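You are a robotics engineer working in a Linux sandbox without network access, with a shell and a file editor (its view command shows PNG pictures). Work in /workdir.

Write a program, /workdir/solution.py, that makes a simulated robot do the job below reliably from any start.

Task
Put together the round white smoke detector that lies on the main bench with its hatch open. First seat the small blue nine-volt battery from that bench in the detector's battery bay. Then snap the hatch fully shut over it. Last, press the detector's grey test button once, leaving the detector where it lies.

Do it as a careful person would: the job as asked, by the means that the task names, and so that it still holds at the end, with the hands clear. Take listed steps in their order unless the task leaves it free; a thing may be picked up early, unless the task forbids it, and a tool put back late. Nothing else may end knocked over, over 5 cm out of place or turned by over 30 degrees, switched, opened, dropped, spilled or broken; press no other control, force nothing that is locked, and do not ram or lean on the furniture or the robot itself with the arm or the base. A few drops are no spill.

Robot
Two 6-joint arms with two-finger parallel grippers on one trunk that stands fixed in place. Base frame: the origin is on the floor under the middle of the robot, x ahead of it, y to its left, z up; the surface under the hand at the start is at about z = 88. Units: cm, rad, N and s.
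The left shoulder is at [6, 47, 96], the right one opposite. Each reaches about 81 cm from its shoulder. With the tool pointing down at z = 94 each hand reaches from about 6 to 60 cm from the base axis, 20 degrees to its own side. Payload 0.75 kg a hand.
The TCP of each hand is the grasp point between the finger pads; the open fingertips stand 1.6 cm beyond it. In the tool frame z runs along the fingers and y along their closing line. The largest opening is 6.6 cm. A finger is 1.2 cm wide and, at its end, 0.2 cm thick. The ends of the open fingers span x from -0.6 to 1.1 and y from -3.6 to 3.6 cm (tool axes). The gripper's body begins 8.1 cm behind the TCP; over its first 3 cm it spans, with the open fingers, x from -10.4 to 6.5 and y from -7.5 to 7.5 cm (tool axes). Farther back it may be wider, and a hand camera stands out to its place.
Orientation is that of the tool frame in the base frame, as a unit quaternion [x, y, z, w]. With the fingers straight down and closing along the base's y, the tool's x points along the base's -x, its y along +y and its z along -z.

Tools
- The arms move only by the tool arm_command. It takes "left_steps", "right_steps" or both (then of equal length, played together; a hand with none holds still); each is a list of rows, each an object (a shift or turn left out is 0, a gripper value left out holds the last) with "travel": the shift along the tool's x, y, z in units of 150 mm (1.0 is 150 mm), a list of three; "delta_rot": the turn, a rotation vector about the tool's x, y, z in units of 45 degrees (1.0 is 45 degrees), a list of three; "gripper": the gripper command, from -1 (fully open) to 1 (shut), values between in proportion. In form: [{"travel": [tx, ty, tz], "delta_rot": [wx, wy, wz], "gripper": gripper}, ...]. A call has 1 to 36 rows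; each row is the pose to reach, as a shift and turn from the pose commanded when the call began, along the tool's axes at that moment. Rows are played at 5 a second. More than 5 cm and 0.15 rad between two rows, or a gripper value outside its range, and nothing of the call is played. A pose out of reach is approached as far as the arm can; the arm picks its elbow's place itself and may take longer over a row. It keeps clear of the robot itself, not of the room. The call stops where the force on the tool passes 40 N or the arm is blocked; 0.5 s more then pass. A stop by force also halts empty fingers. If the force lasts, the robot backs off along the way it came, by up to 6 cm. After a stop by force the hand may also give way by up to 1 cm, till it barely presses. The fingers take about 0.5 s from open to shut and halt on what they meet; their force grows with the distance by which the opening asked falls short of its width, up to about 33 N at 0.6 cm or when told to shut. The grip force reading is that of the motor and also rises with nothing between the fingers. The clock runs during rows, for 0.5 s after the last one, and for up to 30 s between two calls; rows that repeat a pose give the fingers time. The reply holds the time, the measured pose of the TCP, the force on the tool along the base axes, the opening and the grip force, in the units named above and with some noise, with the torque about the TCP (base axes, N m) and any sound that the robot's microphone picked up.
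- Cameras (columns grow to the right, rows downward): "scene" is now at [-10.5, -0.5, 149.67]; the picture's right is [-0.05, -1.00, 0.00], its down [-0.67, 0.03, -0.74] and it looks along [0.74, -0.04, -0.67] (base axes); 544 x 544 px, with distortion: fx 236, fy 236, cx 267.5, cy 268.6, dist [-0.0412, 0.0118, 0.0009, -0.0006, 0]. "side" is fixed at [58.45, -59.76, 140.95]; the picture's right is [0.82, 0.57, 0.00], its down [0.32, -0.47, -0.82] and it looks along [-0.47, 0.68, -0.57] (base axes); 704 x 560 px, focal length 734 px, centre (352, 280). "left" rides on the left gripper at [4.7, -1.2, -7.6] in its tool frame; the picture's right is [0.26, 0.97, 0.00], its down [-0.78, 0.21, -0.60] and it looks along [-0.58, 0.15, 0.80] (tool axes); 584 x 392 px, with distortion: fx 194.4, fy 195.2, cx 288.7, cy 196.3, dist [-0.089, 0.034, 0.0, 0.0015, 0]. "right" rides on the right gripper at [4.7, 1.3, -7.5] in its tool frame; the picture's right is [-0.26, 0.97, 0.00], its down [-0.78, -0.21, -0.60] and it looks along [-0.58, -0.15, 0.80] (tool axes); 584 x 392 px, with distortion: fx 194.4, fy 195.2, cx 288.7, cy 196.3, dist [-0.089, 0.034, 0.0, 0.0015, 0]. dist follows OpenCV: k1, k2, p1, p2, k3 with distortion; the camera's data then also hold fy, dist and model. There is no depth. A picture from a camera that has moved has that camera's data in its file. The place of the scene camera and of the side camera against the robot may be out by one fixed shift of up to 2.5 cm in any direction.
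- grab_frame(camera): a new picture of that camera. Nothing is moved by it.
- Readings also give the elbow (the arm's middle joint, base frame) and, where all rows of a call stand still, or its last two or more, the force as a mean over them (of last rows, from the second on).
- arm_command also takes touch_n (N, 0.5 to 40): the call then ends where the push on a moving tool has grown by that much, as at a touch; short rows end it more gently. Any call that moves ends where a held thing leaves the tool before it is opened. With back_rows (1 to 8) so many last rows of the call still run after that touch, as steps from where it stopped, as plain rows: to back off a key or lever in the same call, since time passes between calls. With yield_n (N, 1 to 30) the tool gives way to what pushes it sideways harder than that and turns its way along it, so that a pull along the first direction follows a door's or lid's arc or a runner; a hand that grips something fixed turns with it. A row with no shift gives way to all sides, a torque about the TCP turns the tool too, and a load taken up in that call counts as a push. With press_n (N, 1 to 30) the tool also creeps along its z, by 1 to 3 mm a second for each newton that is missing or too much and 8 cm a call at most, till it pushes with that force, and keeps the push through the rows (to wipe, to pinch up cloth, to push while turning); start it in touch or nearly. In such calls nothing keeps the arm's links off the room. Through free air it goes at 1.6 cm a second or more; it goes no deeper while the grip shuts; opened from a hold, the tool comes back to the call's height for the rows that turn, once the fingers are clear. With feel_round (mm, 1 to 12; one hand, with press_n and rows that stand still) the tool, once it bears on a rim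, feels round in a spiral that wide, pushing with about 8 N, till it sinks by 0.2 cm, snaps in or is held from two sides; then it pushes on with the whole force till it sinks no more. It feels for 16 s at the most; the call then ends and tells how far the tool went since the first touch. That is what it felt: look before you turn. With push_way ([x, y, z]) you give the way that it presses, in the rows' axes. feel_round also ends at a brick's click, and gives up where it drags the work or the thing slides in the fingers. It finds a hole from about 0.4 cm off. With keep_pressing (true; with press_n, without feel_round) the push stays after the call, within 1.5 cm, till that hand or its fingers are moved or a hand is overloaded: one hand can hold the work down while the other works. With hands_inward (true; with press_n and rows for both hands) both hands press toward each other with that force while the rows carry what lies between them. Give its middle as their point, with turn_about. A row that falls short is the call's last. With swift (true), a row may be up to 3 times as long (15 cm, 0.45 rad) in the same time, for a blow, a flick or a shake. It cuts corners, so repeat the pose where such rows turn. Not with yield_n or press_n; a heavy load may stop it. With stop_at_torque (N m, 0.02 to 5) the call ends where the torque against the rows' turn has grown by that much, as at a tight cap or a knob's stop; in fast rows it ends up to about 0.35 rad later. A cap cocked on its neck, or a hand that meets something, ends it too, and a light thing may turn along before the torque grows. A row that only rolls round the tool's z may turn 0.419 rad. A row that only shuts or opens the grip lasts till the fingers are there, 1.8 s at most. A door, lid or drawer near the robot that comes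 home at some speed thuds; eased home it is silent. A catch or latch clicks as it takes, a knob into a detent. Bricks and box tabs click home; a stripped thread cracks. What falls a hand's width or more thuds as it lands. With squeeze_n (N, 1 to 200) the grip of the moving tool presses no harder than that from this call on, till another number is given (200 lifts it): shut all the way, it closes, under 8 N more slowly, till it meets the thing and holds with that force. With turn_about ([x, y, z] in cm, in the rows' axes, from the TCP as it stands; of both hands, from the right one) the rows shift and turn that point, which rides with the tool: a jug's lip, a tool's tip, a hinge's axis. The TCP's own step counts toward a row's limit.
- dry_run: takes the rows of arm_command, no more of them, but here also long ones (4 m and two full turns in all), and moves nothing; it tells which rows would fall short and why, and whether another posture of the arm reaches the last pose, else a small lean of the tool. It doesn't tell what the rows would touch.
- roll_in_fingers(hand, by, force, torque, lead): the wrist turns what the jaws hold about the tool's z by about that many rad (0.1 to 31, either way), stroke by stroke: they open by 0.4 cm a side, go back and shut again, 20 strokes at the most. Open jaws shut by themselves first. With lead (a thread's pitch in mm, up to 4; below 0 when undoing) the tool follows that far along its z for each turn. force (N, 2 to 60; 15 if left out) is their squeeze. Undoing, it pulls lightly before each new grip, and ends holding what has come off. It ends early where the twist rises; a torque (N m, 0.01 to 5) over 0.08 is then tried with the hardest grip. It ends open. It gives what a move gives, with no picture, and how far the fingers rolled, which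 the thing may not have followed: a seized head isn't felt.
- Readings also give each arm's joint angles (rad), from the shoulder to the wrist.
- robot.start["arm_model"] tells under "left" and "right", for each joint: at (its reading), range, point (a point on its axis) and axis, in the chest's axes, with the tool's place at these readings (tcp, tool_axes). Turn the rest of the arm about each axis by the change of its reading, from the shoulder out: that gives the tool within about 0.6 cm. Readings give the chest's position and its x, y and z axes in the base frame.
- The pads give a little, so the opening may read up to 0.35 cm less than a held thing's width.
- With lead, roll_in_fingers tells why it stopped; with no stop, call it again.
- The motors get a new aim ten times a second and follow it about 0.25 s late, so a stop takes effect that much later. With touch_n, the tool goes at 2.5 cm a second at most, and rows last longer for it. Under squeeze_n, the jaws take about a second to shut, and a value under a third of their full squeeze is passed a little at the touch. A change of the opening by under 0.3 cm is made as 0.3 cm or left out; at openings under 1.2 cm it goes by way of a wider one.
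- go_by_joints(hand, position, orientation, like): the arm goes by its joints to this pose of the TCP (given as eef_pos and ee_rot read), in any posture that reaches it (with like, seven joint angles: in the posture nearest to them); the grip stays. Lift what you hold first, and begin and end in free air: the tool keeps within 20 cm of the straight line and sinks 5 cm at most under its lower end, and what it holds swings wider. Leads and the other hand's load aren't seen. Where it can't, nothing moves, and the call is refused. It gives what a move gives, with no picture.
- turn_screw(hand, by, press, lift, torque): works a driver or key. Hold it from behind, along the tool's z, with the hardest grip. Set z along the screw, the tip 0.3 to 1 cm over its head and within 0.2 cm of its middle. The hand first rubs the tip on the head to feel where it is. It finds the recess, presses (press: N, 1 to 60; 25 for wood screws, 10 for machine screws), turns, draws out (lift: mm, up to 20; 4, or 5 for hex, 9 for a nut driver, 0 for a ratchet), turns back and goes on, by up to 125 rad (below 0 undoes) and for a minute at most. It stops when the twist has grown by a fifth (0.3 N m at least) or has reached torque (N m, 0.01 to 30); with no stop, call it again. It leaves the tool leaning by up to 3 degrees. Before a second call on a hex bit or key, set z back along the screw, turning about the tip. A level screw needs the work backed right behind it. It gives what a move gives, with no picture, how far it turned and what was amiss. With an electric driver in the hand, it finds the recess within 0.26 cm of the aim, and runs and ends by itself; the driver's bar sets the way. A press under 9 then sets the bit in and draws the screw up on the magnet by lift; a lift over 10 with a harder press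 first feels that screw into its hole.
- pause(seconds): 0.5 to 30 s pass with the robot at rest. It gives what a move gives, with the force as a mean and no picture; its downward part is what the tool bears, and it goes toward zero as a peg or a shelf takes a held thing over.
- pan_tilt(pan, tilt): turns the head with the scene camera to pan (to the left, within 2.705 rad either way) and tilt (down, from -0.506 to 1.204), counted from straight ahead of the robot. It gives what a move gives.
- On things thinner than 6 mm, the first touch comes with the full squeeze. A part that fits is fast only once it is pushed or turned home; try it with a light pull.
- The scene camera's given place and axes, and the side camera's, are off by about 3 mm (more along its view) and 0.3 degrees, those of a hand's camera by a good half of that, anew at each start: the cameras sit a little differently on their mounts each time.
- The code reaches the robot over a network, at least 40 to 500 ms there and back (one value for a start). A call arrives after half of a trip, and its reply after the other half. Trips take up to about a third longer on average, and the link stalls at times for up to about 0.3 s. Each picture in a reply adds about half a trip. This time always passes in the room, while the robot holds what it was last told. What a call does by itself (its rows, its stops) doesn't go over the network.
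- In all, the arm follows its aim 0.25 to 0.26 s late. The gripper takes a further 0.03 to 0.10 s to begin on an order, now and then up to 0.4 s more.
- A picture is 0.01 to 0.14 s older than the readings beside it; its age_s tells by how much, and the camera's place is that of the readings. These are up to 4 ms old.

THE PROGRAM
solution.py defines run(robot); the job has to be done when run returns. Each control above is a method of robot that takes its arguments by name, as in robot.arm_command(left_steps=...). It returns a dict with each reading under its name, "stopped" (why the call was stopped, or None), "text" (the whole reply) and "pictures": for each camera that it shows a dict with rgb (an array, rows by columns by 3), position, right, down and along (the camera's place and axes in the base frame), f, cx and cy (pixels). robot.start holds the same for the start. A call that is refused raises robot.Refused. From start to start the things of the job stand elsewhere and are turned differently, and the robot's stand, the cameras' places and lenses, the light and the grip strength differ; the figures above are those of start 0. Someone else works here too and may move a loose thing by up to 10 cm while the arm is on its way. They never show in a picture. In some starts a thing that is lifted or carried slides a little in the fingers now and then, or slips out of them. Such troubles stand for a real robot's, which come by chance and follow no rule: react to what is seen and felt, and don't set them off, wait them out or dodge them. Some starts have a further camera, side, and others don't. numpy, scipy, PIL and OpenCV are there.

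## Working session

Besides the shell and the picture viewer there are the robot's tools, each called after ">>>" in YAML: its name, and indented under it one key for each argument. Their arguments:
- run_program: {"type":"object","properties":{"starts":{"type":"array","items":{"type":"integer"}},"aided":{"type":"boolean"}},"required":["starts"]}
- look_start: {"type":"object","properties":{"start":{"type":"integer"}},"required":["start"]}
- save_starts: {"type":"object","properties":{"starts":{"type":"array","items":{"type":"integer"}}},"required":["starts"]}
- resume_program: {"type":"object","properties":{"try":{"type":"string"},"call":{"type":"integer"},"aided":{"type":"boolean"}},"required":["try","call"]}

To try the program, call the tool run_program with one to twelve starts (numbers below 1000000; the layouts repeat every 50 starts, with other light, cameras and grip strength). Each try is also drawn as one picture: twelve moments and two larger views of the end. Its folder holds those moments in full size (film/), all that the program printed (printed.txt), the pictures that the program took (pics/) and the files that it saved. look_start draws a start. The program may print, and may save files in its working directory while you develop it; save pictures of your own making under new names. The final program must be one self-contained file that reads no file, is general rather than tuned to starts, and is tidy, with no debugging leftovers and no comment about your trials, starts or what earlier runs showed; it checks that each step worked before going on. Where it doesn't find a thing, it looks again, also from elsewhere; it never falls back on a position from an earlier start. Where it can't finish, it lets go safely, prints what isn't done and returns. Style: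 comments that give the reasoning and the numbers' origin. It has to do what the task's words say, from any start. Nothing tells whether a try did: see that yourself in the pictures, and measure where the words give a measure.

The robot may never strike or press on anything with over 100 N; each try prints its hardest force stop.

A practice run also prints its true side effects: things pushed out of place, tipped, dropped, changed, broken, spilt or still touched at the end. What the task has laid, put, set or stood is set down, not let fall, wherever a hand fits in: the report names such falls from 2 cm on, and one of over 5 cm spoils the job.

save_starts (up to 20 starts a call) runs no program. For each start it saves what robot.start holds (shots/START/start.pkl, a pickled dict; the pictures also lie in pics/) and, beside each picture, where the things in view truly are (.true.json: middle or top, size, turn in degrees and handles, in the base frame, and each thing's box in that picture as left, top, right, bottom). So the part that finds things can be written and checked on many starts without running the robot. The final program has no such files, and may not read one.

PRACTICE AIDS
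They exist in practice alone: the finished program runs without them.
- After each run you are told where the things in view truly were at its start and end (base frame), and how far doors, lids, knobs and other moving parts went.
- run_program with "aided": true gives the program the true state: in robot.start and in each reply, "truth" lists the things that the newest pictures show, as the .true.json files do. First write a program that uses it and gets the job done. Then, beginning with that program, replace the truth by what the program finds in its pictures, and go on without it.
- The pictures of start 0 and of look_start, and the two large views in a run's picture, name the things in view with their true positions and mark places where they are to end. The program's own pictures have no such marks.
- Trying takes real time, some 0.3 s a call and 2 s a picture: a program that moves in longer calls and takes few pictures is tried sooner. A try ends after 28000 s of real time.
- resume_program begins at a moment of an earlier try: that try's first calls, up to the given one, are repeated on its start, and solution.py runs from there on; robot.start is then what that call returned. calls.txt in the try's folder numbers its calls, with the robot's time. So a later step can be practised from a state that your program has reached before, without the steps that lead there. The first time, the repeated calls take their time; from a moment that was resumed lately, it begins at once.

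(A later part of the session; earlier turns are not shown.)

```bash
cd /workdir; cat src/25_shapes.py src/27_search.py
```

```text
# ---------------------------------------------------------------------------
# The shapes, as measured in close-ups. Each is a function of the eye's place.
# ---------------------------------------------------------------------------

def finger_edges(gap):
    """The three straight edges that each fingertip shows its own camera; tool frame."""
    path = np.array([(1.51, 1.71, -1.9), (0.85, 0.03, 1.6), (-0.18, 0.03, 1.6), (-1.29, 0.33, -1.4)])
    path[:, 1] += gap / 2
    return np.vstack([edges((path * (1, side, 1))[::side], BLACK_INSIDE, step=0.15) for side in (1, -1)])


@functools.cache
def finger_solids(gap):
    """Both fingers with 0.1 cm to spare; tool frame."""
    corners = np.array([(0.95, -0.07, 1.7), (0.95, 0.2, 1.7), (-0.3, -0.07, 1.7), (2.9, 0.3, -5.5),
                        (2.9, 2.6, -5.5), (2.2, 3.0, -5.5), (-3.6, 0.8, -7.1), (-3.6, 3.4, -7.1)])
    corners[:, 1] += gap / 2
    return [Solid(corners * (1, side, 1)) for side in (1, -1)]


# The gripper's body, from its data, and the camera on it; tool frame.
HAND_BODY = [Solid(box((-10.4, 6.5), (-7.5, 7.5), (-20, -8.1))), Solid(box((2, 9), (-4.5, 4.5), (-14, -6)))]

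# The battery: origin in its middle, x towards the studs, z through the label.
BATTERY = np.array([4.85, 2.6, 1.7])
BATTERY_BODY = Solid(rounded((-2.43, 2.2), (-1.3, 1.3), (-0.85, 0.85), 0.17))
BATTERY_BOX = Solid(box((-2.5, 2.5), (-1.4, 1.4), (-0.9, 0.9)))


def battery_label():
    """The middle lines of the label's strokes: '9 V' over 'ALKALINE'."""
    top, base = -0.37, -0.89
    thin = [[(x + side * 0.235, base - 0.04), (x + side * 0.05, top - 0.04)]
            for x in (-1.89, -0.28) for side in (-1, 1)]
    thin += [[(x, top), (x, base), (x + 0.34, base)] for x in (-1.49, 0.1)]
    thin += [[(x, top), (x, base)] for x in (-1.03, 0.59)]
    thin += [[(0.82, base), (0.82, top), (1.21, base), (1.21, top)],
             [(1.83, top), (1.44, top), (1.44, base), (1.83, base)]]
    bold = [circle(-0.93, 0.68, 0, 0.29, 10)[:, :2],
            [(-0.6, 0.49), (-0.65, 0.18), (-0.85, -0.02), (-1.13, 0.01)],
            [(0.15, 0.98), (0.44, 0.1)], [(0.65, 0.1), (0.93, 0.98)]]
    return np.vstack([edges(np.insert(np.array(stroke), 2, 0.86, axis=1), BRIGHT_LINE, width, 0.15)
                      for strokes, width in ((thin, 0.08), (bold, 0.14)) for stroke in strokes])


LABEL = battery_label()
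# A 0.05 cm grid over the label, and where it has ink.
FACE = np.insert(np.dstack(np.meshgrid(np.arange(-2.15, 2.0, 0.05), np.arange(-1.1, 1.15, 0.05))), 2, 0.86, axis=2)
INK = (norm(FACE[:, :, None] - LABEL[:, :3], axis=-1) < 0.04 + LABEL[:, 10] / 2).any(-1).astype(np.float32)


def battery_outline(eye):
    return edges(BATTERY_BODY.outline(eye), BLUE_INSIDE, step=0.15)


def battery_edges(eye):
    return np.vstack([battery_outline(eye), LABEL])


# The detector: origin under its middle, x towards the contact springs, y towards the button.
RADIUS = 7.0
RIM = 3.6                                        # height of the bay's walls
BAY_X, BAY_Y = (-2.46, 3.29), (-3.5, -0.5)
SEAT = flat(-0.03, -2.0, 2.05)                   # the seated battery
HINGE = np.array([0.0, 0.3, 3.7])
HATCH_OPEN = 105.0
BUTTON = np.array([-1.0, 3.0, 4.7])              # middle of its top
LAMP = np.array([-3.2, 3.0, 4.3])

DISC = Solid(np.vstack([circle(0, 0, z, RADIUS, 32)[1:] for z in (0.3, 1.2)]))
HOUSING = Solid(rounded((-4.4, 4.4), (0.5, 4.8), (0, 4.2), 0.6))
VENT = Solid(box((-3.7, 3.7), (4.85, 5.25), (3.3, 3.75)))
WALLS = [Solid(box(xs, ys, (1.2, RIM))) for xs, ys in (
    ((-4.12, BAY_X[0]), (-4.92, 0.3)), ((BAY_X[1], 4.12), (-4.92, 0.3)),
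    (BAY_X, (-4.92, BAY_Y[0])), (BAY_X, (BAY_Y[1], 0.3)))]
# The hatch, seen from its hinge when shut.
PLATE = Solid(box((-4.16, 4.16), (-5.35, -0.08), (-0.17, 0.1)))
TAB = Solid(box((-1.47, 1.47), (-6.98, -5.2), (0.0, 0.3)))

BAY_MARKS = np.vstack(
    [edges(box(BAY_X, BAY_Y, [RIM])[[0, 2, 3, 1, 0]], DARK_INSIDE, step=0.2)]
    + [edges(box(xs, ys, [RIM]), DARK_LINE, 0.08, 0.2) for xs, ys in (      # seams between the walls
        ([-3.28], (-4.8, 0.1)), ([3.27], (-4.8, -3.6)), ([3.27], (-0.4, 0.1)),
        ((-3.2, -2.55), [-3.47]), ((-3.2, -2.55), [-0.5]))])
BUTTON_MARKS = edges(circle(*BUTTON[:2], 4.57, 1.13, 16), DARK_INSIDE, step=0.4)


def hatch_pose(angle):
    return pose(HINGE, (-np.radians(angle), 0, 0))


def disc_edges(eye):
    return edges(DISC.outline(eye), WHITE_INSIDE, step=0.5)


class Detector:
    """The detector's shape with its hatch at an angle."""

    def __init__(self, angle):
        self.angle = angle
        self.hatch = [part.moved(hatch_pose(angle)) for part in (PLATE, TAB)]
        self.solids = [HOUSING] + WALLS + self.hatch
        # Points along its outer edges, for keeping a hand clear of it.
        ridges = [circle(0, 0, 1.5, RADIUS), box((-4.12, 4.12), (-4.92, 0.3), [RIM])[[0, 1, 3, 2, 0]],
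                  box((-4.4, 4.4), (0.5, 5.2), [4.3])[[0, 1, 3, 2, 0]], [BUTTON, LAMP]]
        ridges += [part.corners[[1, 5, 7, 3, 1]] for part in self.hatch]
        self.points = np.vstack([edges(ridge, ANY_EDGE, step=1.0)[:, :3] for ridge in ridges])

    def unhidden(self, marks, eye):
        marks = np.vstack(marks)
        return marks[~hidden(marks[:, :3], eye, self.solids)]

    def part_edges(self, part, eye):
        return self.unhidden([edges(part.outline(eye), ANY_EDGE, step=0.3)], eye)

    def inner_edges(self, eye):
        """The edges that tell how it is turned."""
        marks = [BUTTON_MARKS, edges(VENT.outline(eye), BLACK_INSIDE)]
        marks += [self.part_edges(part, eye) for part in self.hatch]
        return self.unhidden(marks + ([BAY_MARKS] if self.angle > 45 else []), eye)

    def edges(self, eye):
        return self.unhidden([disc_edges(eye), self.inner_edges(eye)], eye)


# ---------------------------------------------------------------------------
# Finding the things in a picture
# ---------------------------------------------------------------------------

BENCH = 88.0
CELL = 0.5


def bench_map(view, z):
    """The arms' part of the bench, seen from above: each cell's place and colours."""
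    x, y = np.meshgrid(np.arange(5, 80, CELL), np.arange(-70, 70, CELL))
    places = np.dstack([x, y, np.full_like(x, z)])
    colours = view.colours(view.pixels(places))
    colours[~view.shows(places.reshape(-1, 3)).reshape(x.shape)] = np.nan
    return places, colours


def spot_discs(view):
    """Poses, best first, where the inside of a 14 cm circle is whiter than the wood round it."""
    places, colours = bench_map(view, BENCH + 0.7)
    # The arms and the robot's stand are far darker than wood or white, and say nothing.
    blue = np.where(colours[..., 0] > np.nanpercentile(colours[..., 0], 90) - 0.7, colours[..., 1], np.nan)
    votes = np.zeros(blue.shape, np.float32)
    for way in circle(0, 0, 0, 1, 32)[1:, 1::-1]:
        inner, outer = (np.roll(blue, -np.rint(way * radius / CELL).astype(int), (0, 1))
                        for radius in (RADIUS - 1.0, RADIUS + 1.2))
        votes += np.nan_to_num(np.tanh((inner - outer) / 0.07)) / 32
    votes = cv2.GaussianBlur(votes, (0, 0), 1.0)
    peaks = (votes == cv2.dilate(votes, np.ones((15, 15)))) & (votes > 0.33)
    # The corner of a white board gets votes too, but has no round edge.
    discs = [view.fit(disc_edges, pose(place - 0.7 * UP), (1.5, 1.5, 0.7, 1.5, 1.5, 0.1), (5, 3, 2))
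             for place in places[peaks][np.argsort(-votes[peaks])][:10]]
    scored = sorted(((view.score(disc_edges, T), T) for T in discs), key=lambda item: -item[0])
    return [T for score, T in scored if score > 0.45]


def follow_detector(view, shape, guess):
    """The detector's pose near a guess, or None."""
    for reaches in ((4, 2, 2), (12, 8, 4, 2, 2)):
        T = view.fit(shape.edges, guess, (1, 1, 1, 2, 2, 3), reaches)
        if min(view.score(disc_edges, T, 1.5, shape.solids), view.score(shape.inner_edges, T, 1.5)) > 0.55:
            return T
    return None


def find_detector(view, shape):
    """The detector's pose, wherever and however it lies in the picture, or None."""
    for disc in spot_discs(view)[:2]:
        turns = [disc @ flat(0, 0, 0, yaw) for yaw in np.radians(np.arange(0, 360, 5))]
        turns.sort(key=lambda T: -view.score(shape.inner_edges, T, 2.0))
        fits = [T for T in (follow_detector(view, shape, T) for T in turns[:4]) if T is not None]
        if fits:
            return max(fits, key=lambda T: view.score(shape.inner_edges, T))
    return None


def spot_batteries(view, z):
    """Level poses, bluest first, of blue patches that have about the battery's size at height z."""
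    _, colours = bench_map(view, BENCH)
    wood = np.nanmedian(colours[colours[..., 0] > np.nanpercentile(colours[..., 0], 50)][:, 1])
    blue = view.layers[..., 1] - wood
    found = []
    # Glare can bleach the label till only its border is blue, hence the lower levels.
    for level in (0.45, 0.3, 0.18):
        mask = cv2.morphologyEx((blue > level).astype(np.uint8), cv2.MORPH_CLOSE, np.ones((3, 3)))
        for contour in cv2.findContours(mask, cv2.RETR_LIST, cv2.CHAIN_APPROX_NONE)[0]:
            if len(contour) < 12 or cv2.contourArea(contour, True) > 0:
                continue
            border = view.on_plane(contour[:, 0].astype(float), z)
            (x, y), sides, angle = cv2.minAreaRect(border[:, :2].astype(np.float32))
            if 1.3 < min(sides) < 6 and 3 < max(sides) < 9 and 5 < x < 80 and abs(y) < 70:
                T = flat(x, y, z, np.radians(angle + 90 * (sides[1] > sides[0])))
                if all(norm(T[:2, 3] - other[:2, 3]) > 0.6 for _, other in found):
                    left, top, width, height = cv2.boundingRect(contour)
                    found.append((np.percentile(blue[top:top + height, left:left + width], 90), T))
    return [T for _, T in sorted(found, key=lambda item: -item[0])]


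def label_match(view, T):
    """How well the label's print correlates with the picture: under 0.2 if it is the wrong way round."""
    points = apply(T, FACE)
    seen = view.shows(points.reshape(-1, 3)).reshape(INK.shape)
    if seen.mean() < 0.3 or apply(inv(T), view.eye)[2] < 2:
        return 0.0
    weight = seen.astype(np.float32)

    def detail(image):
        # What is between a stroke and a letter in size; that leaves glare out.
        fine, coarse = (cv2.GaussianBlur(image * weight, (0, 0), size)
                        / (cv2.GaussianBlur(weight, (0, 0), size) + 1e-3) for size in (2.6, 9.0))
        return unit((fine - coarse)[seen] - (fine - coarse)[seen].mean())

    return detail(view.colours(view.pixels(points))[..., 0]) @ detail(INK)


def fit_battery(view, guesses):
    """The best fit from these poses, and its scores for outline and label."""
    spread, fits = (1.5, 1.5, 1.5, 5, 5, 10), []
    for guess, reaches in itertools.product(guesses, ((3, 2), (16, 12, 8, 4, 2))):
        T = view.fit(battery_outline, guess, spread, reaches)
        T = view.fit(battery_edges, T, spread, (2, 2, 1.5), guess)
        fits.append((T, view.score(battery_outline, T), label_match(view, T)))
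    return max(fits, key=lambda fit: fit[1] + fit[2])


def follow_battery(view, guesses):
    """The battery's pose near one of the guesses, or None. Its outline will do, should the label glare."""
    T, outline, label = fit_battery(view, guesses)
    return T if outline > 0.7 or (outline > 0.3 and label > 0.45) else None


def find_battery(view, z):
    """The battery's pose, wherever it lies in the picture near the height z, or None."""
    for patch in spot_batteries(view, z)[:3]:
        T, outline, label = fit_battery(view, [patch, patch @ flat(0, 0, 0, np.pi)])
        if outline > 0.3 and label > 0.4:
            return T
    return None


def hatch_angle(view, T):
    """The angle, in degrees, at which the hatch's outline fits the picture best."""
    def score(angle, reach):
        # The tab counts as much as the plate, whose shut outline is also that of the bay's walls.
        shape = Detector(angle)
        return sum(view.score(lambda eye: shape.part_edges(part, eye), T, reach) for part in shape.hatch)

    coarse = max(np.arange(0, HATCH_OPEN + 1, 5), key=lambda angle: score(angle, 2.0))
    return max(np.clip(coarse + np.arange(-4, 5), 0, HATCH_OPEN), key=lambda angle: score(angle, 1.0))


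class Bench:
    """Where a picture shows bare wood."""

    def __init__(self, view):
        self.places, colours = bench_map(view, BENCH)
        grey, blue = np.moveaxis(colours, -1, 0)
        lit = grey > np.nanpercentile(grey, 90) - 0.6
        # Wood is what most lit cells look like; white things are bluer by 0.08 or more.
        near = lit & (self.places[..., 0] < 50)
        bare = lit & (np.abs(blue - np.median(blue[near]) + 0.025) < 0.075)
        # The median filter takes out knots and seams; the bench is the largest piece left.
        _, pieces = cv2.connectedComponents(cv2.medianBlur(bare.astype(np.uint8), 5))
        bare = np.uint8(pieces == 1 + np.argmax(np.bincount(pieces.ravel(), minlength=2)[1:]))
        self.room = cv2.distanceTransform(np.pad(bare, 1), cv2.DIST_L2, 5)[1:-1, 1:-1] * CELL

    def spots(self, room):
        """Places, 3 cm apart, with so many cm of bare wood all round."""
        return self.places[::6, ::6][self.room[::6, ::6] >= room]
```

```bash
cd /workdir; cat src/30_arm.py
```

```text
# ---------------------------------------------------------------------------
# The arms
# ---------------------------------------------------------------------------

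OPEN = 6.6                            # largest finger opening
TIP = np.array([0.3, 0.0, 1.6])       # middle of the fingertips' end edges, tool frame
JOINTS = [0, 1, 3, 4, 5, 6]           # the third of the seven readings is no joint
WRIST = 20.0                          # from the TCP back to the wrist's centre

# Friction makes a joint stand still till its command is this far ahead (rad), and the
# servos yield this much to a torque (rad per N m); both from sweeps of each joint.
PLAY = np.array([2.0, 17.0, 7.0, 2.0, 4.0, 2.5]) * 1e-3
YIELD = np.array([4.0, 6.7, 3.2, 0.0, 7.0, 0.0]) * 1e-3
IDLE_TORQUE = np.array([0.0, 0.73, 0.0, 0.0, 0.0, 0.0])


def pointing(tip, yaw, tilt=0.0, roll=0.0):
    """The tool's pose with its fingertips at tip and its x (the camera's side) towards yaw.

    With tilt the fingers lean towards that side, which lengthens the reach that way
    and brings the camera over the fingertips; roll leans them across it. In degrees.
    """
    yaw, tilt, roll = np.radians([yaw, tilt, roll])
    T = flat(*tip, yaw) @ pose(rotvec=(np.pi, 0, 0))
    return T @ pose(rotvec=(0, tilt, 0)) @ pose(rotvec=(roll, 0, 0)) @ pose(-TIP)


class Link:
    """The robot, with its latest readings and a count of the clicks it has heard."""

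    def __init__(self, robot):
        self.robot, self.reading, self.clicks = robot, robot.start, 0
        self.model = robot.start['arm_model']

    def call(self, name, **arguments):
        try:
            reply = getattr(self.robot, name)(**arguments)
        except self.robot.Refused as refusal:
            raise Trouble(f'{name} was refused: {refusal}') from refusal
        if 'clock' in reply:
            self.reading = reply
        self.clicks += 'click' in str(reply.get('heard'))
        return reply

    def picture(self, camera):
        return self.call('grab_frame', camera=camera)['pictures'][camera]


class Arm:
    """Kinematics and moves of one arm. Poses are 'as read' from the motors."""

    def __init__(self, link, name):
        self.link, self.name = link, name
        model = link.model[name]
        chest = np.eye(4)
        chest[:3, :3] = np.transpose(link.reading['chest axes'])
        chest[:3, 3] = link.reading['chest position']
        self.zero = np.array(model['at'])[JOINTS]
        self.limits = np.array(model['range'])[JOINTS].T
        self.points = apply(chest, np.array(model['point'])[JOINTS])
        self.axes = unit(np.array(model['axis'])[JOINTS] @ chest[:3, :3].T)
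        self.tool = chest @ pose(model['tcp'], Rot.from_matrix(np.transpose(model['tool_axes'])).as_rotvec())
        self.shoulder, elbow, wrist = self.points[[1, 2, 4]]
        self.upper, self.lower = norm(elbow - self.shoulder), norm(wrist - elbow)
        self.handed = -np.sign(self.axes[5] @ self.tool[:3, 2])     # the wrists count their roll opposite ways
        self.lead = np.zeros(6)       # how far each joint's command is ahead of the joint

    def get(self, key):
        return self.link.reading[f'{self.name}_{key}']

    def pose(self):
        return pose(self.get('eef_pos'), Rot.from_quat(self.get('ee_rot')).as_rotvec())

    def gap(self):
        return self.get('finger_gap')

    def joints(self):
        # The tool's pose is read more finely than the joint angles are.
        return self.solve(self.pose(), np.array(self.get('joint angles'))[JOINTS])

    def forward(self, q):
        """The tool's pose and the Jacobian at joint angles q."""
        T, axes, points = np.eye(4), [], []
        turns = Rot.from_rotvec(self.axes * (q - self.zero)[:, None]).as_matrix()
        for axis, point, R in zip(self.axes, self.points, turns):
            axes.append(T[:3, :3] @ axis)
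            points.append(apply(T, point))
            link = np.eye(4)
            link[:3, :3], link[:3, 3] = R, point - R @ point
            T = T @ link
        T = T @ self.tool
        return T, np.vstack([np.cross(axes, T[:3, 3] - points).T, np.transpose(axes)])

    def solve(self, T, q):
        """Joint angles near q that bring the tool to T, or as near as they can."""
        weight = np.array([1, 1, 1, WRIST, WRIST, WRIST])
        for _ in range(40):
            at, jacobian = self.forward(q)
            error = np.r_[T[:3, 3] - at[:3, 3], rotvec_of(T @ inv(at))] * weight
            if norm(error) < 2e-3:
                break
            A = jacobian * weight[:, None]
            step = np.linalg.solve(A.T @ A + 0.3 * np.eye(6), A.T @ error)
            q = q + step * min(1.0, 0.5 / np.abs(step).max())
            q[:5] = np.clip(q[:5], *self.limits[:, :5])
        return q

    def bends(self, T):
        """With the tool at T, elbow up: the cm left to stretch, and the wrist's pitch and roll."""
        out = T[:3, 3] - WRIST * T[:3, 2] - self.shoulder
        span, way = norm(out), unit(out)
        along = min((span ** 2 + self.upper ** 2 - self.lower ** 2) / (2 * span), self.upper)
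        forearm = unit(out - along * way - np.sqrt(self.upper ** 2 - along ** 2) * unit(UP - way[2] * way))
        x, y, z = forearm @ T[:3, :3]
        return self.upper + self.lower - span, np.arccos(np.clip(z, -1, 1)), np.arctan2(-y, -x) * self.handed

    def ease(self, T):
        """How far T is inside the arm's limits, in cm; a wrist angle counts by the hand's length."""
        slack, pitch, roll = self.bends(T)
        # A wrist that is nearly straight would have to spin for small turns of the tool.
        return min(slack, WRIST * min(self.limits[1, 4] - pitch, pitch - 0.3, self.limits[1, 5] - abs(roll)))

    def within_reach(self, T, slack=2.0):
        """T, drawn in towards the shoulder as far as need be."""
        out = T[:3, 3] - WRIST * T[:3, 2] - self.shoulder
        most = np.sqrt(max((self.upper + self.lower - slack) ** 2 - out[2] ** 2, 0))
        return shifted(T, -unit(out * (1, 1, 0)) * max(norm(out[:2]) - most, 0))

    def line(self, q0, target, speed, arch=0.0):
        """Joint angles, row by row, from q0 along a straight or arched line of the TCP to target."""
        here = self.forward(q0)[0]
        if norm(rotvec_of(inv(here) @ target)) < 0.4 and norm(target[:3, 3] - here[:3, 3]) < 15:
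            q1 = self.solve(target, q0)
        else:
            # The wrist may have to roll the long way round, as it can't pass its stop.
            q1 = self.solve(target, np.r_[self.zero[:5], self.bends(target)[2]])
            q1[5] = wrapped(q1[5])
        q1[5] = np.clip(q1[5], *self.limits[:, 5])
        way = self.forward(q1)[0][:3, 3] - here[:3, 3]
        # Five rows a second, of which none may turn by more than 0.15 rad.
        turn = abs((q1 - q0)[5]) + np.abs(q1 - q0)[[0, 3]].sum() + abs((q1 - q0)[[1, 2, 4]].sum())
        count = int(np.ceil(max((norm(way) + 2 * arch) * 5 / speed, turn / 0.12, 1)))
        path = []
        for s in np.arange(1, count) / count:
            q = q0 + s * (q1 - q0)
            T = self.forward(q)[0]
            T[:3, 3] = here[:3, 3] + s * way + arch * min(1, 4 * s, 4 - 4 * s) * UP
            path.append(self.solve(self.within_reach(T, 0.3), q))
        return path + [q1]

    def feel_lead(self):
        """Each joint's lead from the force reading, which is that of the motors' torques."""
        T, jacobian = self.forward(self.joints())
        jacobian[:3] += np.cross(jacobian[3:].T, -WRIST * T[:3, 2]).T
        force = self.link.reading.get(f'{self.name}_mean force', self.get('ft_force'))
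        torque = jacobian.T @ np.r_[np.array(force) / 100, self.get('ft_torque')]
        return (IDLE_TORQUE - torque) * YIELD

    def follow(self, path, gap=None, **options):
        """Play a joint path, with each command leading its joint by the joint's play.

        Returns why it was stopped, or None.
        """
        lead = self.lead.copy()
        poses = [self.forward(path[0] + lead)[0]]
        for before, q in zip(path, path[1:]):
            lead = np.where(np.abs(q - before) > 5e-4, PLAY * np.sign(q - before), lead)
            last = poses[-1]
            step = inv(last) @ self.forward(q + lead)[0]
            # A row may take 5 cm and 0.15 rad at the most.
            parts = int(max(norm(step[:3, 3]) / 4.5, norm(rotvec_of(step)) / 0.14)) + 1
            poses += [last @ pose(step[:3, 3] * s, rotvec_of(step) * s)
                      for s in np.arange(1, parts + 1) / parts]
        self.lead[3:] = lead[3:]
        for first in range(0, len(poses) - 1, 34):
            origin = inv(poses[first])
            rows = [self.row(origin @ T, gap) for T in poses[first + 1:first + 35]]
            # Repeating the last row lets the arm arrive and gives a mean of the force.
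            stopped = self.send(rows + rows[-1:] * 2, **options)
            if stopped:
                return stopped
        return None

    def send(self, rows, **options):
        reply = self.link.call('arm_command', **{f'{self.name}_steps': rows}, **options)
        self.lead[:3] = self.feel_lead()[:3]
        return reply['stopped']

    @staticmethod
    def row(step, gap=None):
        row = {'travel': (step[:3, 3] / 15).tolist(),
               'delta_rot': (rotvec_of(step) / (np.pi / 4)).tolist()}
        if gap is not None:
            row['gripper'] = float(np.clip(1 - 2 * gap / OPEN, -1, 1))
        return row

    def move(self, *targets, speed, gap=None, **options):
        """Go through these poses at speed (cm/s). Returns why it was stopped, or None."""
        path = [self.joints()]
        for target in targets:
            path += self.line(path[-1], target, speed)
        return self.follow(path, gap, **options)

    def lift(self, height, gap=None):
        return self.move(shifted(self.pose(), height * UP), speed=6, gap=gap)

    def grip(self, gap):
        self.send([self.row(np.eye(4), gap)] * 3)


class Hand(Arm):
    """An arm with its camera."""

    def __init__(self, link, name):
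        super().__init__(link, name)
        # The camera sits a little off its given place; the fingertips in its picture tell how.
        picture = link.picture(name)
        self.mount = inv(self.pose()) @ camera_pose(picture)
        view, marks = View(picture, self.mount), finger_edges(self.gap())
        T = view.fit(lambda eye: marks, np.eye(4), (0.3, 0.3, 0.3, 0.2, 0.2, 0.2), (14, 8, 4, 2, 2))
        if view.score(lambda eye: marks, T) > 0.7:
            self.mount = inv(T) @ self.mount

    def view(self):
        T = self.pose()
        return View(self.link.picture(self.name), T @ self.mount).behind(finger_solids(self.gap()), T)

    def vantages(self, place, height):
        """Poses, best first, with the fingertips at height and place in sight between them."""
        sight, roll = unit(TIP - self.mount[:3, 3]), self.bends(self.pose())[2]
        options = []
        for yaw, tilt in itertools.product(range(0, 360, 30), (25, 10, -5, -20)):
            T = pointing(place, yaw, tilt)
            ray = T[:3, :3] @ sight
            T = shifted(T, ray * (height - place[2]) / ray[2])
            if self.ease(T) > 2:
                # A steep view is the nearer and clearer one; rolling the wrist takes time.
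                options.append((3 * np.arccos(-ray[2]) + abs(self.bends(T)[2] - roll), T))
        return [T for _, T in sorted(options, key=lambda option: option[0])]
```

```bash
cd /workdir; cat src/40_job.py
```

```text
# ---------------------------------------------------------------------------
# The job
#
# One hand works at a time. The things' poses are kept as that hand last saw
# them, so that the errors of its readings cancel when it goes for them; the
# last centimetres are always steered by a fresh picture.
# ---------------------------------------------------------------------------

CLEAR = 14.0                          # over the bench: the open hatch's 10.5 cm and some air
HEAD_POSES = ((0.0, 0.95), (-0.5, 0.8), (0.5, 0.8))
SWEEP = [np.array([x, y, BENCH]) for y in (-15, 15, -40, 40) for x in (32, 48)]

# A grip is the tool's pose in the battery's frame, with the width between the pads.
# The bay leaves no room for fingers, and the open hatch none for a hand over it, so the
# battery goes in held by its ends, with the hand leaning back from the hatch.
BAY_GRIPS = [(pointing((0, 0, 0), 90, tilt), BATTERY[0]) for tilt in (25, 33)]
BENCH_GRIPS = [(pointing((0, 0, 0), yaw, tilt), BATTERY[0] if yaw % 180 else BATTERY[1])
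               for yaw in (0, 180, 90, 270) for tilt in (0, 14, 27, -14)]

# The battery's way in, in the detector's frame. Lengthwise it is midway between the end
# walls; at the last pose its underside is 0.3 cm inside the rim, just over the springs.
BEFORE_BAY = flat(0.4, -9.5, 3.8)
OVER_RIM = flat(0.4, -7.0, 5.3)
OVER_BAY = flat(0.4, -2.0, 5.0)
IN_BAY = flat(0.4, -2.0, 4.15)
# Let go there, it drops at its plain end, and its studs come to rest on the springs.
ON_SPRINGS = pose((0.6, -2.0, 3.1), (0, np.radians(-28), 0))


def opening(width):
    return min(width + 2.4, OPEN)


def differs(A, B, cm, degrees):
    """Whether two poses are farther apart than that."""
    return norm(A[:3, 3] - B[:3, 3]) > cm or np.degrees(norm(rotvec_of(inv(A) @ B))) > degrees


class Job:
    def __init__(self, robot):
        self.link = Link(robot)
        self.hands = [Hand(self.link, name) for name in ('left', 'right')]
        self.hand = None                          # the one at work
        self.shape = Detector(HATCH_OPEN)
        self.detector = flat(0, 0, BENCH)
        self.battery = None
        self.held = None                          # the battery in the tool's frame, while it is gripped
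        self.scene = self.bench = None            # the head's picture, and the bare wood in it
        self.disc = None                          # where the head sees the detector
        self.misses = []                          # grips that have failed

    # ----- Getting about -----

    def level(self):
        """The bench's height."""
        return self.detector[2, 3]

    def clearance(self, T, gap, load=()):
        """The room between the detector and a hand at T; the fingers need 1 cm less than the rest."""
        points = apply(inv(T) @ self.detector, self.shape.points)
        return min([solid.distance(points).min() for solid in [*HAND_BODY, *load]]
                   + [solid.distance(points).min() + 1 for solid in finger_solids(gap)])

    def margin(self, hand, T, gap):
        """By how many cm a pose has more than 2 cm of reach and 1.2 cm of room to spare."""
        ease = hand.ease(T) - 2.0
        return ease if ease < -2 else min(ease, self.clearance(T, gap) - 1.2)

    def go(self, *targets, speed, gap=None):
        """A move that should meet nothing."""
        stopped = self.hand.move(*targets, speed=speed, gap=gap)
        if stopped:
            raise Trouble(f'the {self.hand.name} hand was stopped: {stopped}')

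    def fly(self, target, gap=OPEN):
        """Take the empty hand to a high pose, over the top of everything."""
        here = self.hand.pose()
        low = self.level() + CLEAR - apply(here, TIP)[2]
        if low > 1:
            self.go(self.hand.within_reach(shifted(here, low * UP)), speed=15)
        self.go(self.hand.within_reach(target), speed=20, gap=gap)

    def park(self):
        """Draw the working hand back to its own side, out of the head's view of the bench."""
        if self.hand:
            self.fly(pointing((24, 0.7 * self.hand.shoulder[1], BENCH + 18), 180))
            self.hand = None

    def nearest(self, place):
        return min(self.hands, key=lambda hand: norm(place - hand.shoulder))

    # ----- Finding the things -----

    def survey(self, pan, tilt):
        self.park()
        self.link.call('pan_tilt', pan=pan, tilt=tilt)
        picture = self.link.picture('scene')
        self.scene = View(picture, camera_pose(picture))
        self.bench = Bench(self.scene)

    def from_scene(self, places):
        """Places that the head sees, as the working hand would: the detector links the two."""
        return places + self.detector[:3, 3] - self.disc

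    def views(self, hand, place, count):
        """Pictures of a place by this hand, each from another side."""
        if hand is not self.hand:
            self.park()
            self.hand = hand
        eyes = []
        for T in hand.vantages(place, self.level() + CLEAR):
            eye = (T @ hand.mount)[:3, 3]
            if len(eyes) < count and all(norm(eye - other) > 8 for other in eyes):
                eyes.append(eye)
                self.fly(T)
                yield hand.view()

    def inspect_detector(self, hand, place):
        """Have this hand find the detector at a place. What else is known moves along with it."""
        for view in self.views(hand, place + 3 * UP, 3):
            found = find_detector(view, self.shape)
            if found is not None:
                if self.battery is not None:
                    self.battery = shifted(self.battery, found[:3, 3] - place)
                self.detector = found
                return view
        return None

    def locate_detector(self):
        for head in HEAD_POSES:
            self.survey(*head)
            # The hand on the battery's side is needed first, so it may as well look first.
            patches = spot_batteries(self.scene, BENCH + 1)
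            for disc in spot_discs(self.scene)[:2]:
                self.disc = np.r_[disc[:2, 3], BENCH]
                first = self.nearest((patches + [disc])[0][:3, 3])
                for hand in sorted(self.hands, key=lambda hand: hand is not first):
                    if self.inspect_detector(hand, self.disc):
                        return
        for place in SWEEP:
            if self.inspect_detector(self.nearest(place), place):
                self.disc = self.detector[:3, 3]
                return
        raise Trouble('no smoke detector was found')

    def take_over(self, hand):
        """Put this hand to work; it has to see the detector for itself."""
        if hand is not self.hand and not self.inspect_detector(hand, self.detector[:3, 3]):
            self.battery = None
            self.locate_detector()

    def battery_places(self, last):
        """Where to look for the battery, the likeliest place first."""
        if last is None:
            yield from (self.from_scene(patch[:3, 3]) for patch in spot_batteries(self.scene, BENCH + 1)[:1])
        else:
            yield last[:3, 3]
        for head in HEAD_POSES:
            self.survey(*head)
            yield from (self.from_scene(patch[:3, 3]) for patch in spot_batteries(self.scene, BENCH + 1)[:2])
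        yield apply(self.detector, SEAT[:3, 3])
        yield from SWEEP

    def locate_battery(self, last):
        self.battery = None
        for place in self.battery_places(last):
            place = np.r_[place[:2], self.level() + 1]
            if not (self.hand and self.hand.vantages(place, self.level() + CLEAR)):
                self.take_over(self.nearest(place))
            for view in self.views(self.hand, place, 2):
                self.see_detector(view)
                self.battery = find_battery(view.behind(self.shape.solids, self.detector), self.level() + 1.5)
                if self.battery is not None:
                    return
        raise Trouble('no battery was found')

    def see_detector(self, view):
        """Bring the detector's pose up to date, if enough of it shows."""
        if self.battery is not None:
            view = view.behind([BATTERY_BOX], self.battery)
        found = follow_detector(view, self.shape, self.detector)
        if found is not None:
            self.detector = found
        return found is not None

    def look(self, *guesses):
        """See the battery again, and say whether the detector was seen with it."""
        view = self.hand.view()
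        if self.held is not None:
            self.battery = self.hand.pose() @ self.held
        both = self.see_detector(view)
        view = view.behind(self.shape.solids, self.detector)
        found = follow_battery(view, [self.battery] + [self.detector @ guess for guess in guesses])
        if found is None:
            found = find_battery(view, self.battery[2, 3])
        if found is None:
            raise Trouble('the battery is not in sight')
        if self.held is not None:
            self.held = inv(self.hand.pose()) @ found
        elif not both and not differs(found, self.battery, 2.5, 15):
            # So small a change comes from the arm's readings, and holds for the detector too.
            self.detector = shifted(self.detector, found[:3, 3] - self.battery[:3, 3])
        self.battery = found
        return both

    # ----- Step 1: the battery -----

    def lying(self):
        """The battery's pose, levelled unless it clearly leans: a small lean is that of the camera."""
        return levelled(self.battery, self.battery[2, 3]) if lean_of(self.battery) < 10 else self.battery

    def best_way_in(self, battery):
        """The margin, hand and grip that best take the battery from this pose into the bay."""
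        options = []
        for hand, (grip, width) in itertools.product(self.hands, BAY_GRIPS):
            margin = hand.ease(self.detector @ OVER_BAY @ grip) - 2.0
            if margin > -2:
                margin = min(margin, self.margin(hand, battery @ grip, OPEN), 2.0)
            options.append((margin - self.doubt(hand, grip), hand, (grip, width)))
        return max(options, key=lambda option: option[0])

    def doubt(self, hand, grip):
        """The extra margin wanted for a hand that hasn't seen the things yet, or a grip that has failed."""
        return 0.7 * (hand is not self.hand) + sum(hand is h and grip is g for h, g in self.misses)

    def spots(self):
        """Bare places near the detector where the battery can be put down."""
        places = self.from_scene(self.bench.spots(room=5.0)) + BATTERY[2] / 2 * UP
        away = norm(places - self.detector[:3, 3], axis=1)
        return places[(away > RADIUS + 4) & (away < 24)]

    def plan(self):
        """The hand, grip and goal of the next move; the goal None is the bay.

        Where no hand can take the battery straight there, one first lays it where, and
        turned so that, one can.
        """
        battery = self.lying()
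        margin, hand, grip = self.best_way_in(battery)
        if margin > 0:
            return hand, grip, None
        options = [(margin, hand, grip, None)]
        goals = [flat(*place, yaw) for place in self.spots() for yaw in np.radians(np.arange(0, 360, 20))]
        goals = [(self.best_way_in(goal), goal) for goal in goals]
        for hand, (grip, width) in itertools.product(self.hands, BENCH_GRIPS):
            start = battery @ grip
            first = min(self.margin(hand, start, opening(width)), 2.0) - self.doubt(hand, grip)
            for (onward, next_hand, (next_grip, _)), goal in goals:
                if min(first, onward) > max(margin + 0.7, -1.5):
                    least = min(first, onward, self.margin(hand, goal @ grip, opening(width)))
                    # Of equally safe moves take the short one, with little rolling of the wrists.
                    rolls = (hand.bends(goal @ grip)[2] - hand.bends(start)[2],
                             next_hand.bends(self.detector @ next_grip)[2] - next_hand.bends(goal @ next_grip)[2])
                    way = norm(goal[:3, 3] - battery[:3, 3]) + 2 * norm(goal[:3, 3] - self.detector[:3, 3])
                    effort = 0.01 * way + 0.1 * np.abs(rolls).sum() + 0.05 * width + 0.01 * (180 - lean_of(grip))
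                    options.append((least + 1.5 - effort, hand, (grip, width), goal))
        score, hand, grip, goal = max(options, key=lambda option: option[0])
        if score < -1.5:
            raise Trouble('no hand can get at the battery and on to the bay')
        return hand, grip, goal

    def pick(self, grip, width):
        """Come down on the battery in stages, with a look at each, and lift it."""
        hand, gap = self.hand, opening(width)
        target = self.lying() @ grip
        self.fly(shifted(target, (self.level() + CLEAR - self.battery[2, 3]) * UP), gap)
        for height, speed, leeway in ((3.0, 12, 3.0), (0.0, 5, 1.5), (None, 3, 1.2)):
            self.look()
            before, target = target, self.lying() @ grip
            if differs(before, target, leeway, 20) or self.margin(hand, target, gap) < -1.5:
                raise Trouble('the battery is not where it was')
            # Within 0.25 cm, the closing fingers centre it by themselves.
            if height is not None or differs(hand.pose(), target, 0.25, 6):
                self.go(shifted(target, (height or 0) * UP), speed=speed)
        hand.grip(0)
        if abs(hand.gap() - width) > 0.45:
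            self.misses.append((hand, grip))
            raise Trouble(f'the fingers shut to {hand.gap():.1f} cm, not on {width} cm')
        self.held = inv(hand.pose()) @ self.battery
        self.carry(shifted(self.battery, 2.5 * UP), speed=6)

    def carry(self, *goals, speed):
        """Take the held battery through these poses; see that it is still held, and how."""
        hand, width = self.hand, self.hand.gap()
        targets = [goal @ inv(self.held) for goal in goals]
        if any(hand.ease(target) < 0 for target in targets):
            raise Trouble('the hand cannot reach on with the battery as it is held')
        if differs(hand.pose(), targets[-1], 9, 25):
            # Keep low, but arch as high as it takes to swing past the detector.
            load = [BATTERY_BOX.moved(self.held)]
            for arch in (0, 2, 5, 11):
                path = [hand.joints()] + hand.line(hand.joints(), targets[-1], speed, arch)
                room = [self.clearance(hand.forward(q)[0], width, load) for q in path]
                if min(room) >= min(1.8, room[0] - 0.2, room[-1] - 0.2):
                    break
            stopped = hand.follow(path)
        else:
            stopped = hand.move(*targets, speed=speed)
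        self.battery = hand.pose() @ self.held
        if hand.gap() < width - 0.8:
            self.held = None
            raise Trouble('the battery has slipped from the fingers')
        if stopped:
            raise Trouble(f'the {hand.name} hand was stopped: {stopped}')
        return self.look()

    def release(self, gap):
        self.battery = self.hand.pose() @ self.held
        self.hand.grip(gap)
        self.held = None

    def set_down(self, goal):
        self.carry(shifted(goal, 2.5 * UP), speed=10)
        # Aim a little into the bench; the soft arm makes that a push of a few newtons.
        goal = levelled(goal, self.level() + BATTERY[2] / 2 - 0.3)
        self.hand.move(goal @ inv(self.held), speed=3)
        self.release(opening(self.hand.gap()))
        self.hand.lift(3)
        self.look()

    def insert(self):
        """Steer the battery into the bay's mouth by pictures that show both, and let it go there."""
        self.carry(self.detector @ BEFORE_BAY, speed=10)
        goals = [OVER_RIM, OVER_BAY]
        for _ in range(10):
            if self.clearance(self.detector @ goals[-1] @ inv(self.held), OPEN) < 0.8:
                raise Trouble('the battery has turned too far in the fingers')
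            both = self.carry(*[self.detector @ goal for goal in goals], speed=4)
            at = inv(self.detector @ IN_BAY) @ self.battery
            along, across, high = np.abs(at[0, 3]), np.abs(at[1, 3]), at[2, 3]
            # The bay is 0.4 cm wider than the battery; a turn takes up room at its ends.
            across += abs(yaw_of(at)) * BATTERY[0] / 2
            if both and along < 0.35 and across < 0.3 and high < 0.2:
                self.release(self.hand.gap() + 0.6)
                self.hand.lift(2.5)
                self.look(ON_SPRINGS, SEAT)
                return
            goals = [IN_BAY if both and along < 0.25 and across < 0.2 else OVER_BAY]
        raise Trouble('the battery would not go into the bay')

    def let_go(self):
        """After a trouble: put the battery down if it is held, and get the fingers clear."""
        if self.held is not None:
            with contextlib.suppress(Trouble):
                self.carry(shifted(self.battery, 1.5 * UP), speed=4)
                here, tool = self.battery[:3, 3], inv(self.held)
                goals = [flat(*place, yaw_of(self.battery)) for place in self.spots()]
                self.set_down(max(goals, default=self.battery, key=lambda goal: min(
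                    self.margin(self.hand, goal @ tool, OPEN), 1) - 0.05 * norm(goal[:3, 3] - here)))
        if self.held is not None:
            self.release(OPEN)
        if self.hand:
            self.hand.lift(3)

    def stance(self, tips, tilts, room):
        """The most upright turn of the shut hand that takes its fingertips to all these places.

        They are in the detector's frame, as is the result. None if there is no such turn.
        """
        options = []
        for yaw, tilt, roll in itertools.product((90, 270), tilts, (0, 12, -12, 24, -24, 34, -34)):
            turn = pointing((0, 0, 0), yaw, tilt if yaw == 90 else -tilt, roll)
            poses = [self.detector @ pose(tip) @ turn for tip in tips]
            body = min(solid.distance(apply(inv(T) @ self.detector, self.shape.points)).min()
                       for T in poses for solid in HAND_BODY)
            ease = min(self.hand.ease(T) for T in poses)
            if body > room and ease > 0.7:
                options.append((min(ease, 3) * 12 - abs(roll) - abs(tilt - tilts[0]) - 30 * (yaw != 90), turn))
        return max(options, key=lambda option: option[0])[1] if options else None

    def poke(self, turn, *tips, speed):
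        """Move the shut fingertips through places in the detector's frame."""
        return self.hand.move(*[self.detector @ pose(tip) @ turn for tip in tips], speed=speed, gap=0)

    def push_home(self, extra):
        """Press the battery's high end down past the springs."""
        over, down = (1.5, -2, 5.8), (1.3, -2, 2.9 - extra)
        turn = self.stance([over, down], (22, 30), 1.0)
        if turn is None:
            raise Trouble('the hand cannot reach into the bay')
        self.poke(turn, over, speed=5)
        self.see_detector(self.hand.view())
        self.poke(turn, (1.5, -2, 4.8), down, speed=2.5)
        self.poke(turn, over, speed=5)
        self.go(self.detector @ pose((0, -3, 7.5)) @ turn, speed=6, gap=OPEN)
        self.look(SEAT, ON_SPRINGS)

    def seat_battery(self):
        last, pushes, lost = None, 0, True
        for _ in range(14):
            try:
                if lost:
                    self.locate_battery(last)
                    lost = False
                at = inv(self.detector) @ self.battery
                in_bay = abs(at[0, 3] - 0.3) < 1 and abs(at[1, 3] + 2) < 0.5 and at[2, 3] < 3.7 and at[0, 0] > 0.7
                if in_bay and at[2, 3] < SEAT[2, 3] + 0.35 and lean_of(at) < 9:
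                    return
                if in_bay:
                    pushes += 1
                    self.push_home(0.6 * pushes)
                    continue
                hand, grip, goal = self.plan()
                if hand is not self.hand:
                    self.take_over(hand)
                    lost = self.battery is None
                    continue
                self.pick(*grip)
                if goal is None:
                    self.insert()
                else:
                    self.set_down(goal)
            except Trouble as trouble:
                print(f'Trying again: {trouble}.')
                self.let_go()
                last, lost = self.battery, True
        raise Trouble('the battery would not be seated')

    # ----- Step 2: the hatch -----

    def sweep_hatch(self):
        """Hook the shut fingers behind the hatch and draw it forward, nearly shut."""
        # The arc is inside the plate's 5.35 cm; the way in passes 1.5 cm behind the tab.
        arc = [(HINGE[1] - 4.5 * np.cos(a), HINGE[2] + 4.5 * np.sin(a)) for a in np.radians(range(120, 15, -15))]
        for x in (0, -2.8, 2.8):
            tips = [(x, y, z) for y, z in [(-2, 12.0), (4.2, 12.0), (4.2, 7.6), *arc]]
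            turn = self.stance(tips[1:], (0, 10), -np.inf)
            if turn is not None:
                break
        else:
            raise Trouble('the hand cannot reach behind the hatch')
        self.go(self.hand.within_reach(shifted(self.hand.pose(), 5 * UP)), speed=10, gap=0)
        self.poke(turn, *tips[:2], speed=10)
        self.see_detector(self.hand.view())
        self.poke(turn, *tips[2:], speed=5)
        self.shape = Detector(20)

    def see_hatch(self):
        """The hatch's angle, seen from above."""
        turn = self.stance([(0, -2, 9)], (20, 10, 30), -np.inf)
        self.go(self.detector @ pose((0, -2, 9)) @ turn, speed=8, gap=OPEN)
        view = self.hand.view()
        self.see_detector(view)
        self.shape = Detector(hatch_angle(view, self.detector))
        self.see_detector(view)
        return self.shape.angle

    def shut_hatch(self):
        # The arm gives about 1 cm for 5 N, so aiming below the shut hatch sets the push.
        for depth in (1.5, 3.0, 4.5, 6.0):
            if self.shape.angle > 25:
                self.sweep_hatch()
            over, shut = np.array([0, -4.3, 6.0]), np.array([0, -4.3, 3.8])
            turn = self.stance([over, shut], (0, 10, 20), -np.inf)
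            clicks = self.link.clicks
            self.poke(turn, over, shut - depth * UP, speed=3)
            self.poke(turn, over, speed=5)
            if self.see_hatch() < 5 and self.link.clicks > clicks:
                return
        raise Trouble('the hatch did not click shut')

    # ----- Step 3: the button -----

    def press_button(self):
        turn = self.stance([BUTTON + 2 * UP, BUTTON], (10, 20), -np.inf)
        self.poke(turn, BUTTON + 2 * UP, speed=6)
        self.see_detector(self.hand.view())
        clicks = self.link.clicks
        # One press: the finger only ever goes deeper till the button clicks.
        for depth in (0.9, 1.7, 2.6, 3.6):
            self.poke(turn, BUTTON - depth * UP, speed=2.5)
            if self.link.clicks > clicks:
                break
        self.poke(turn, BUTTON + 3 * UP, speed=6)
        if self.link.clicks == clicks:
            raise Trouble('the test button did not click')

    def begin(self):
        for self.hand in self.hands:
            self.park()
        self.locate_detector()


def run(robot):
    job = Job(robot)
    job.begin()
    job.seat_battery()
    job.shut_hatch()
    job.press_button()
    job.park()
```

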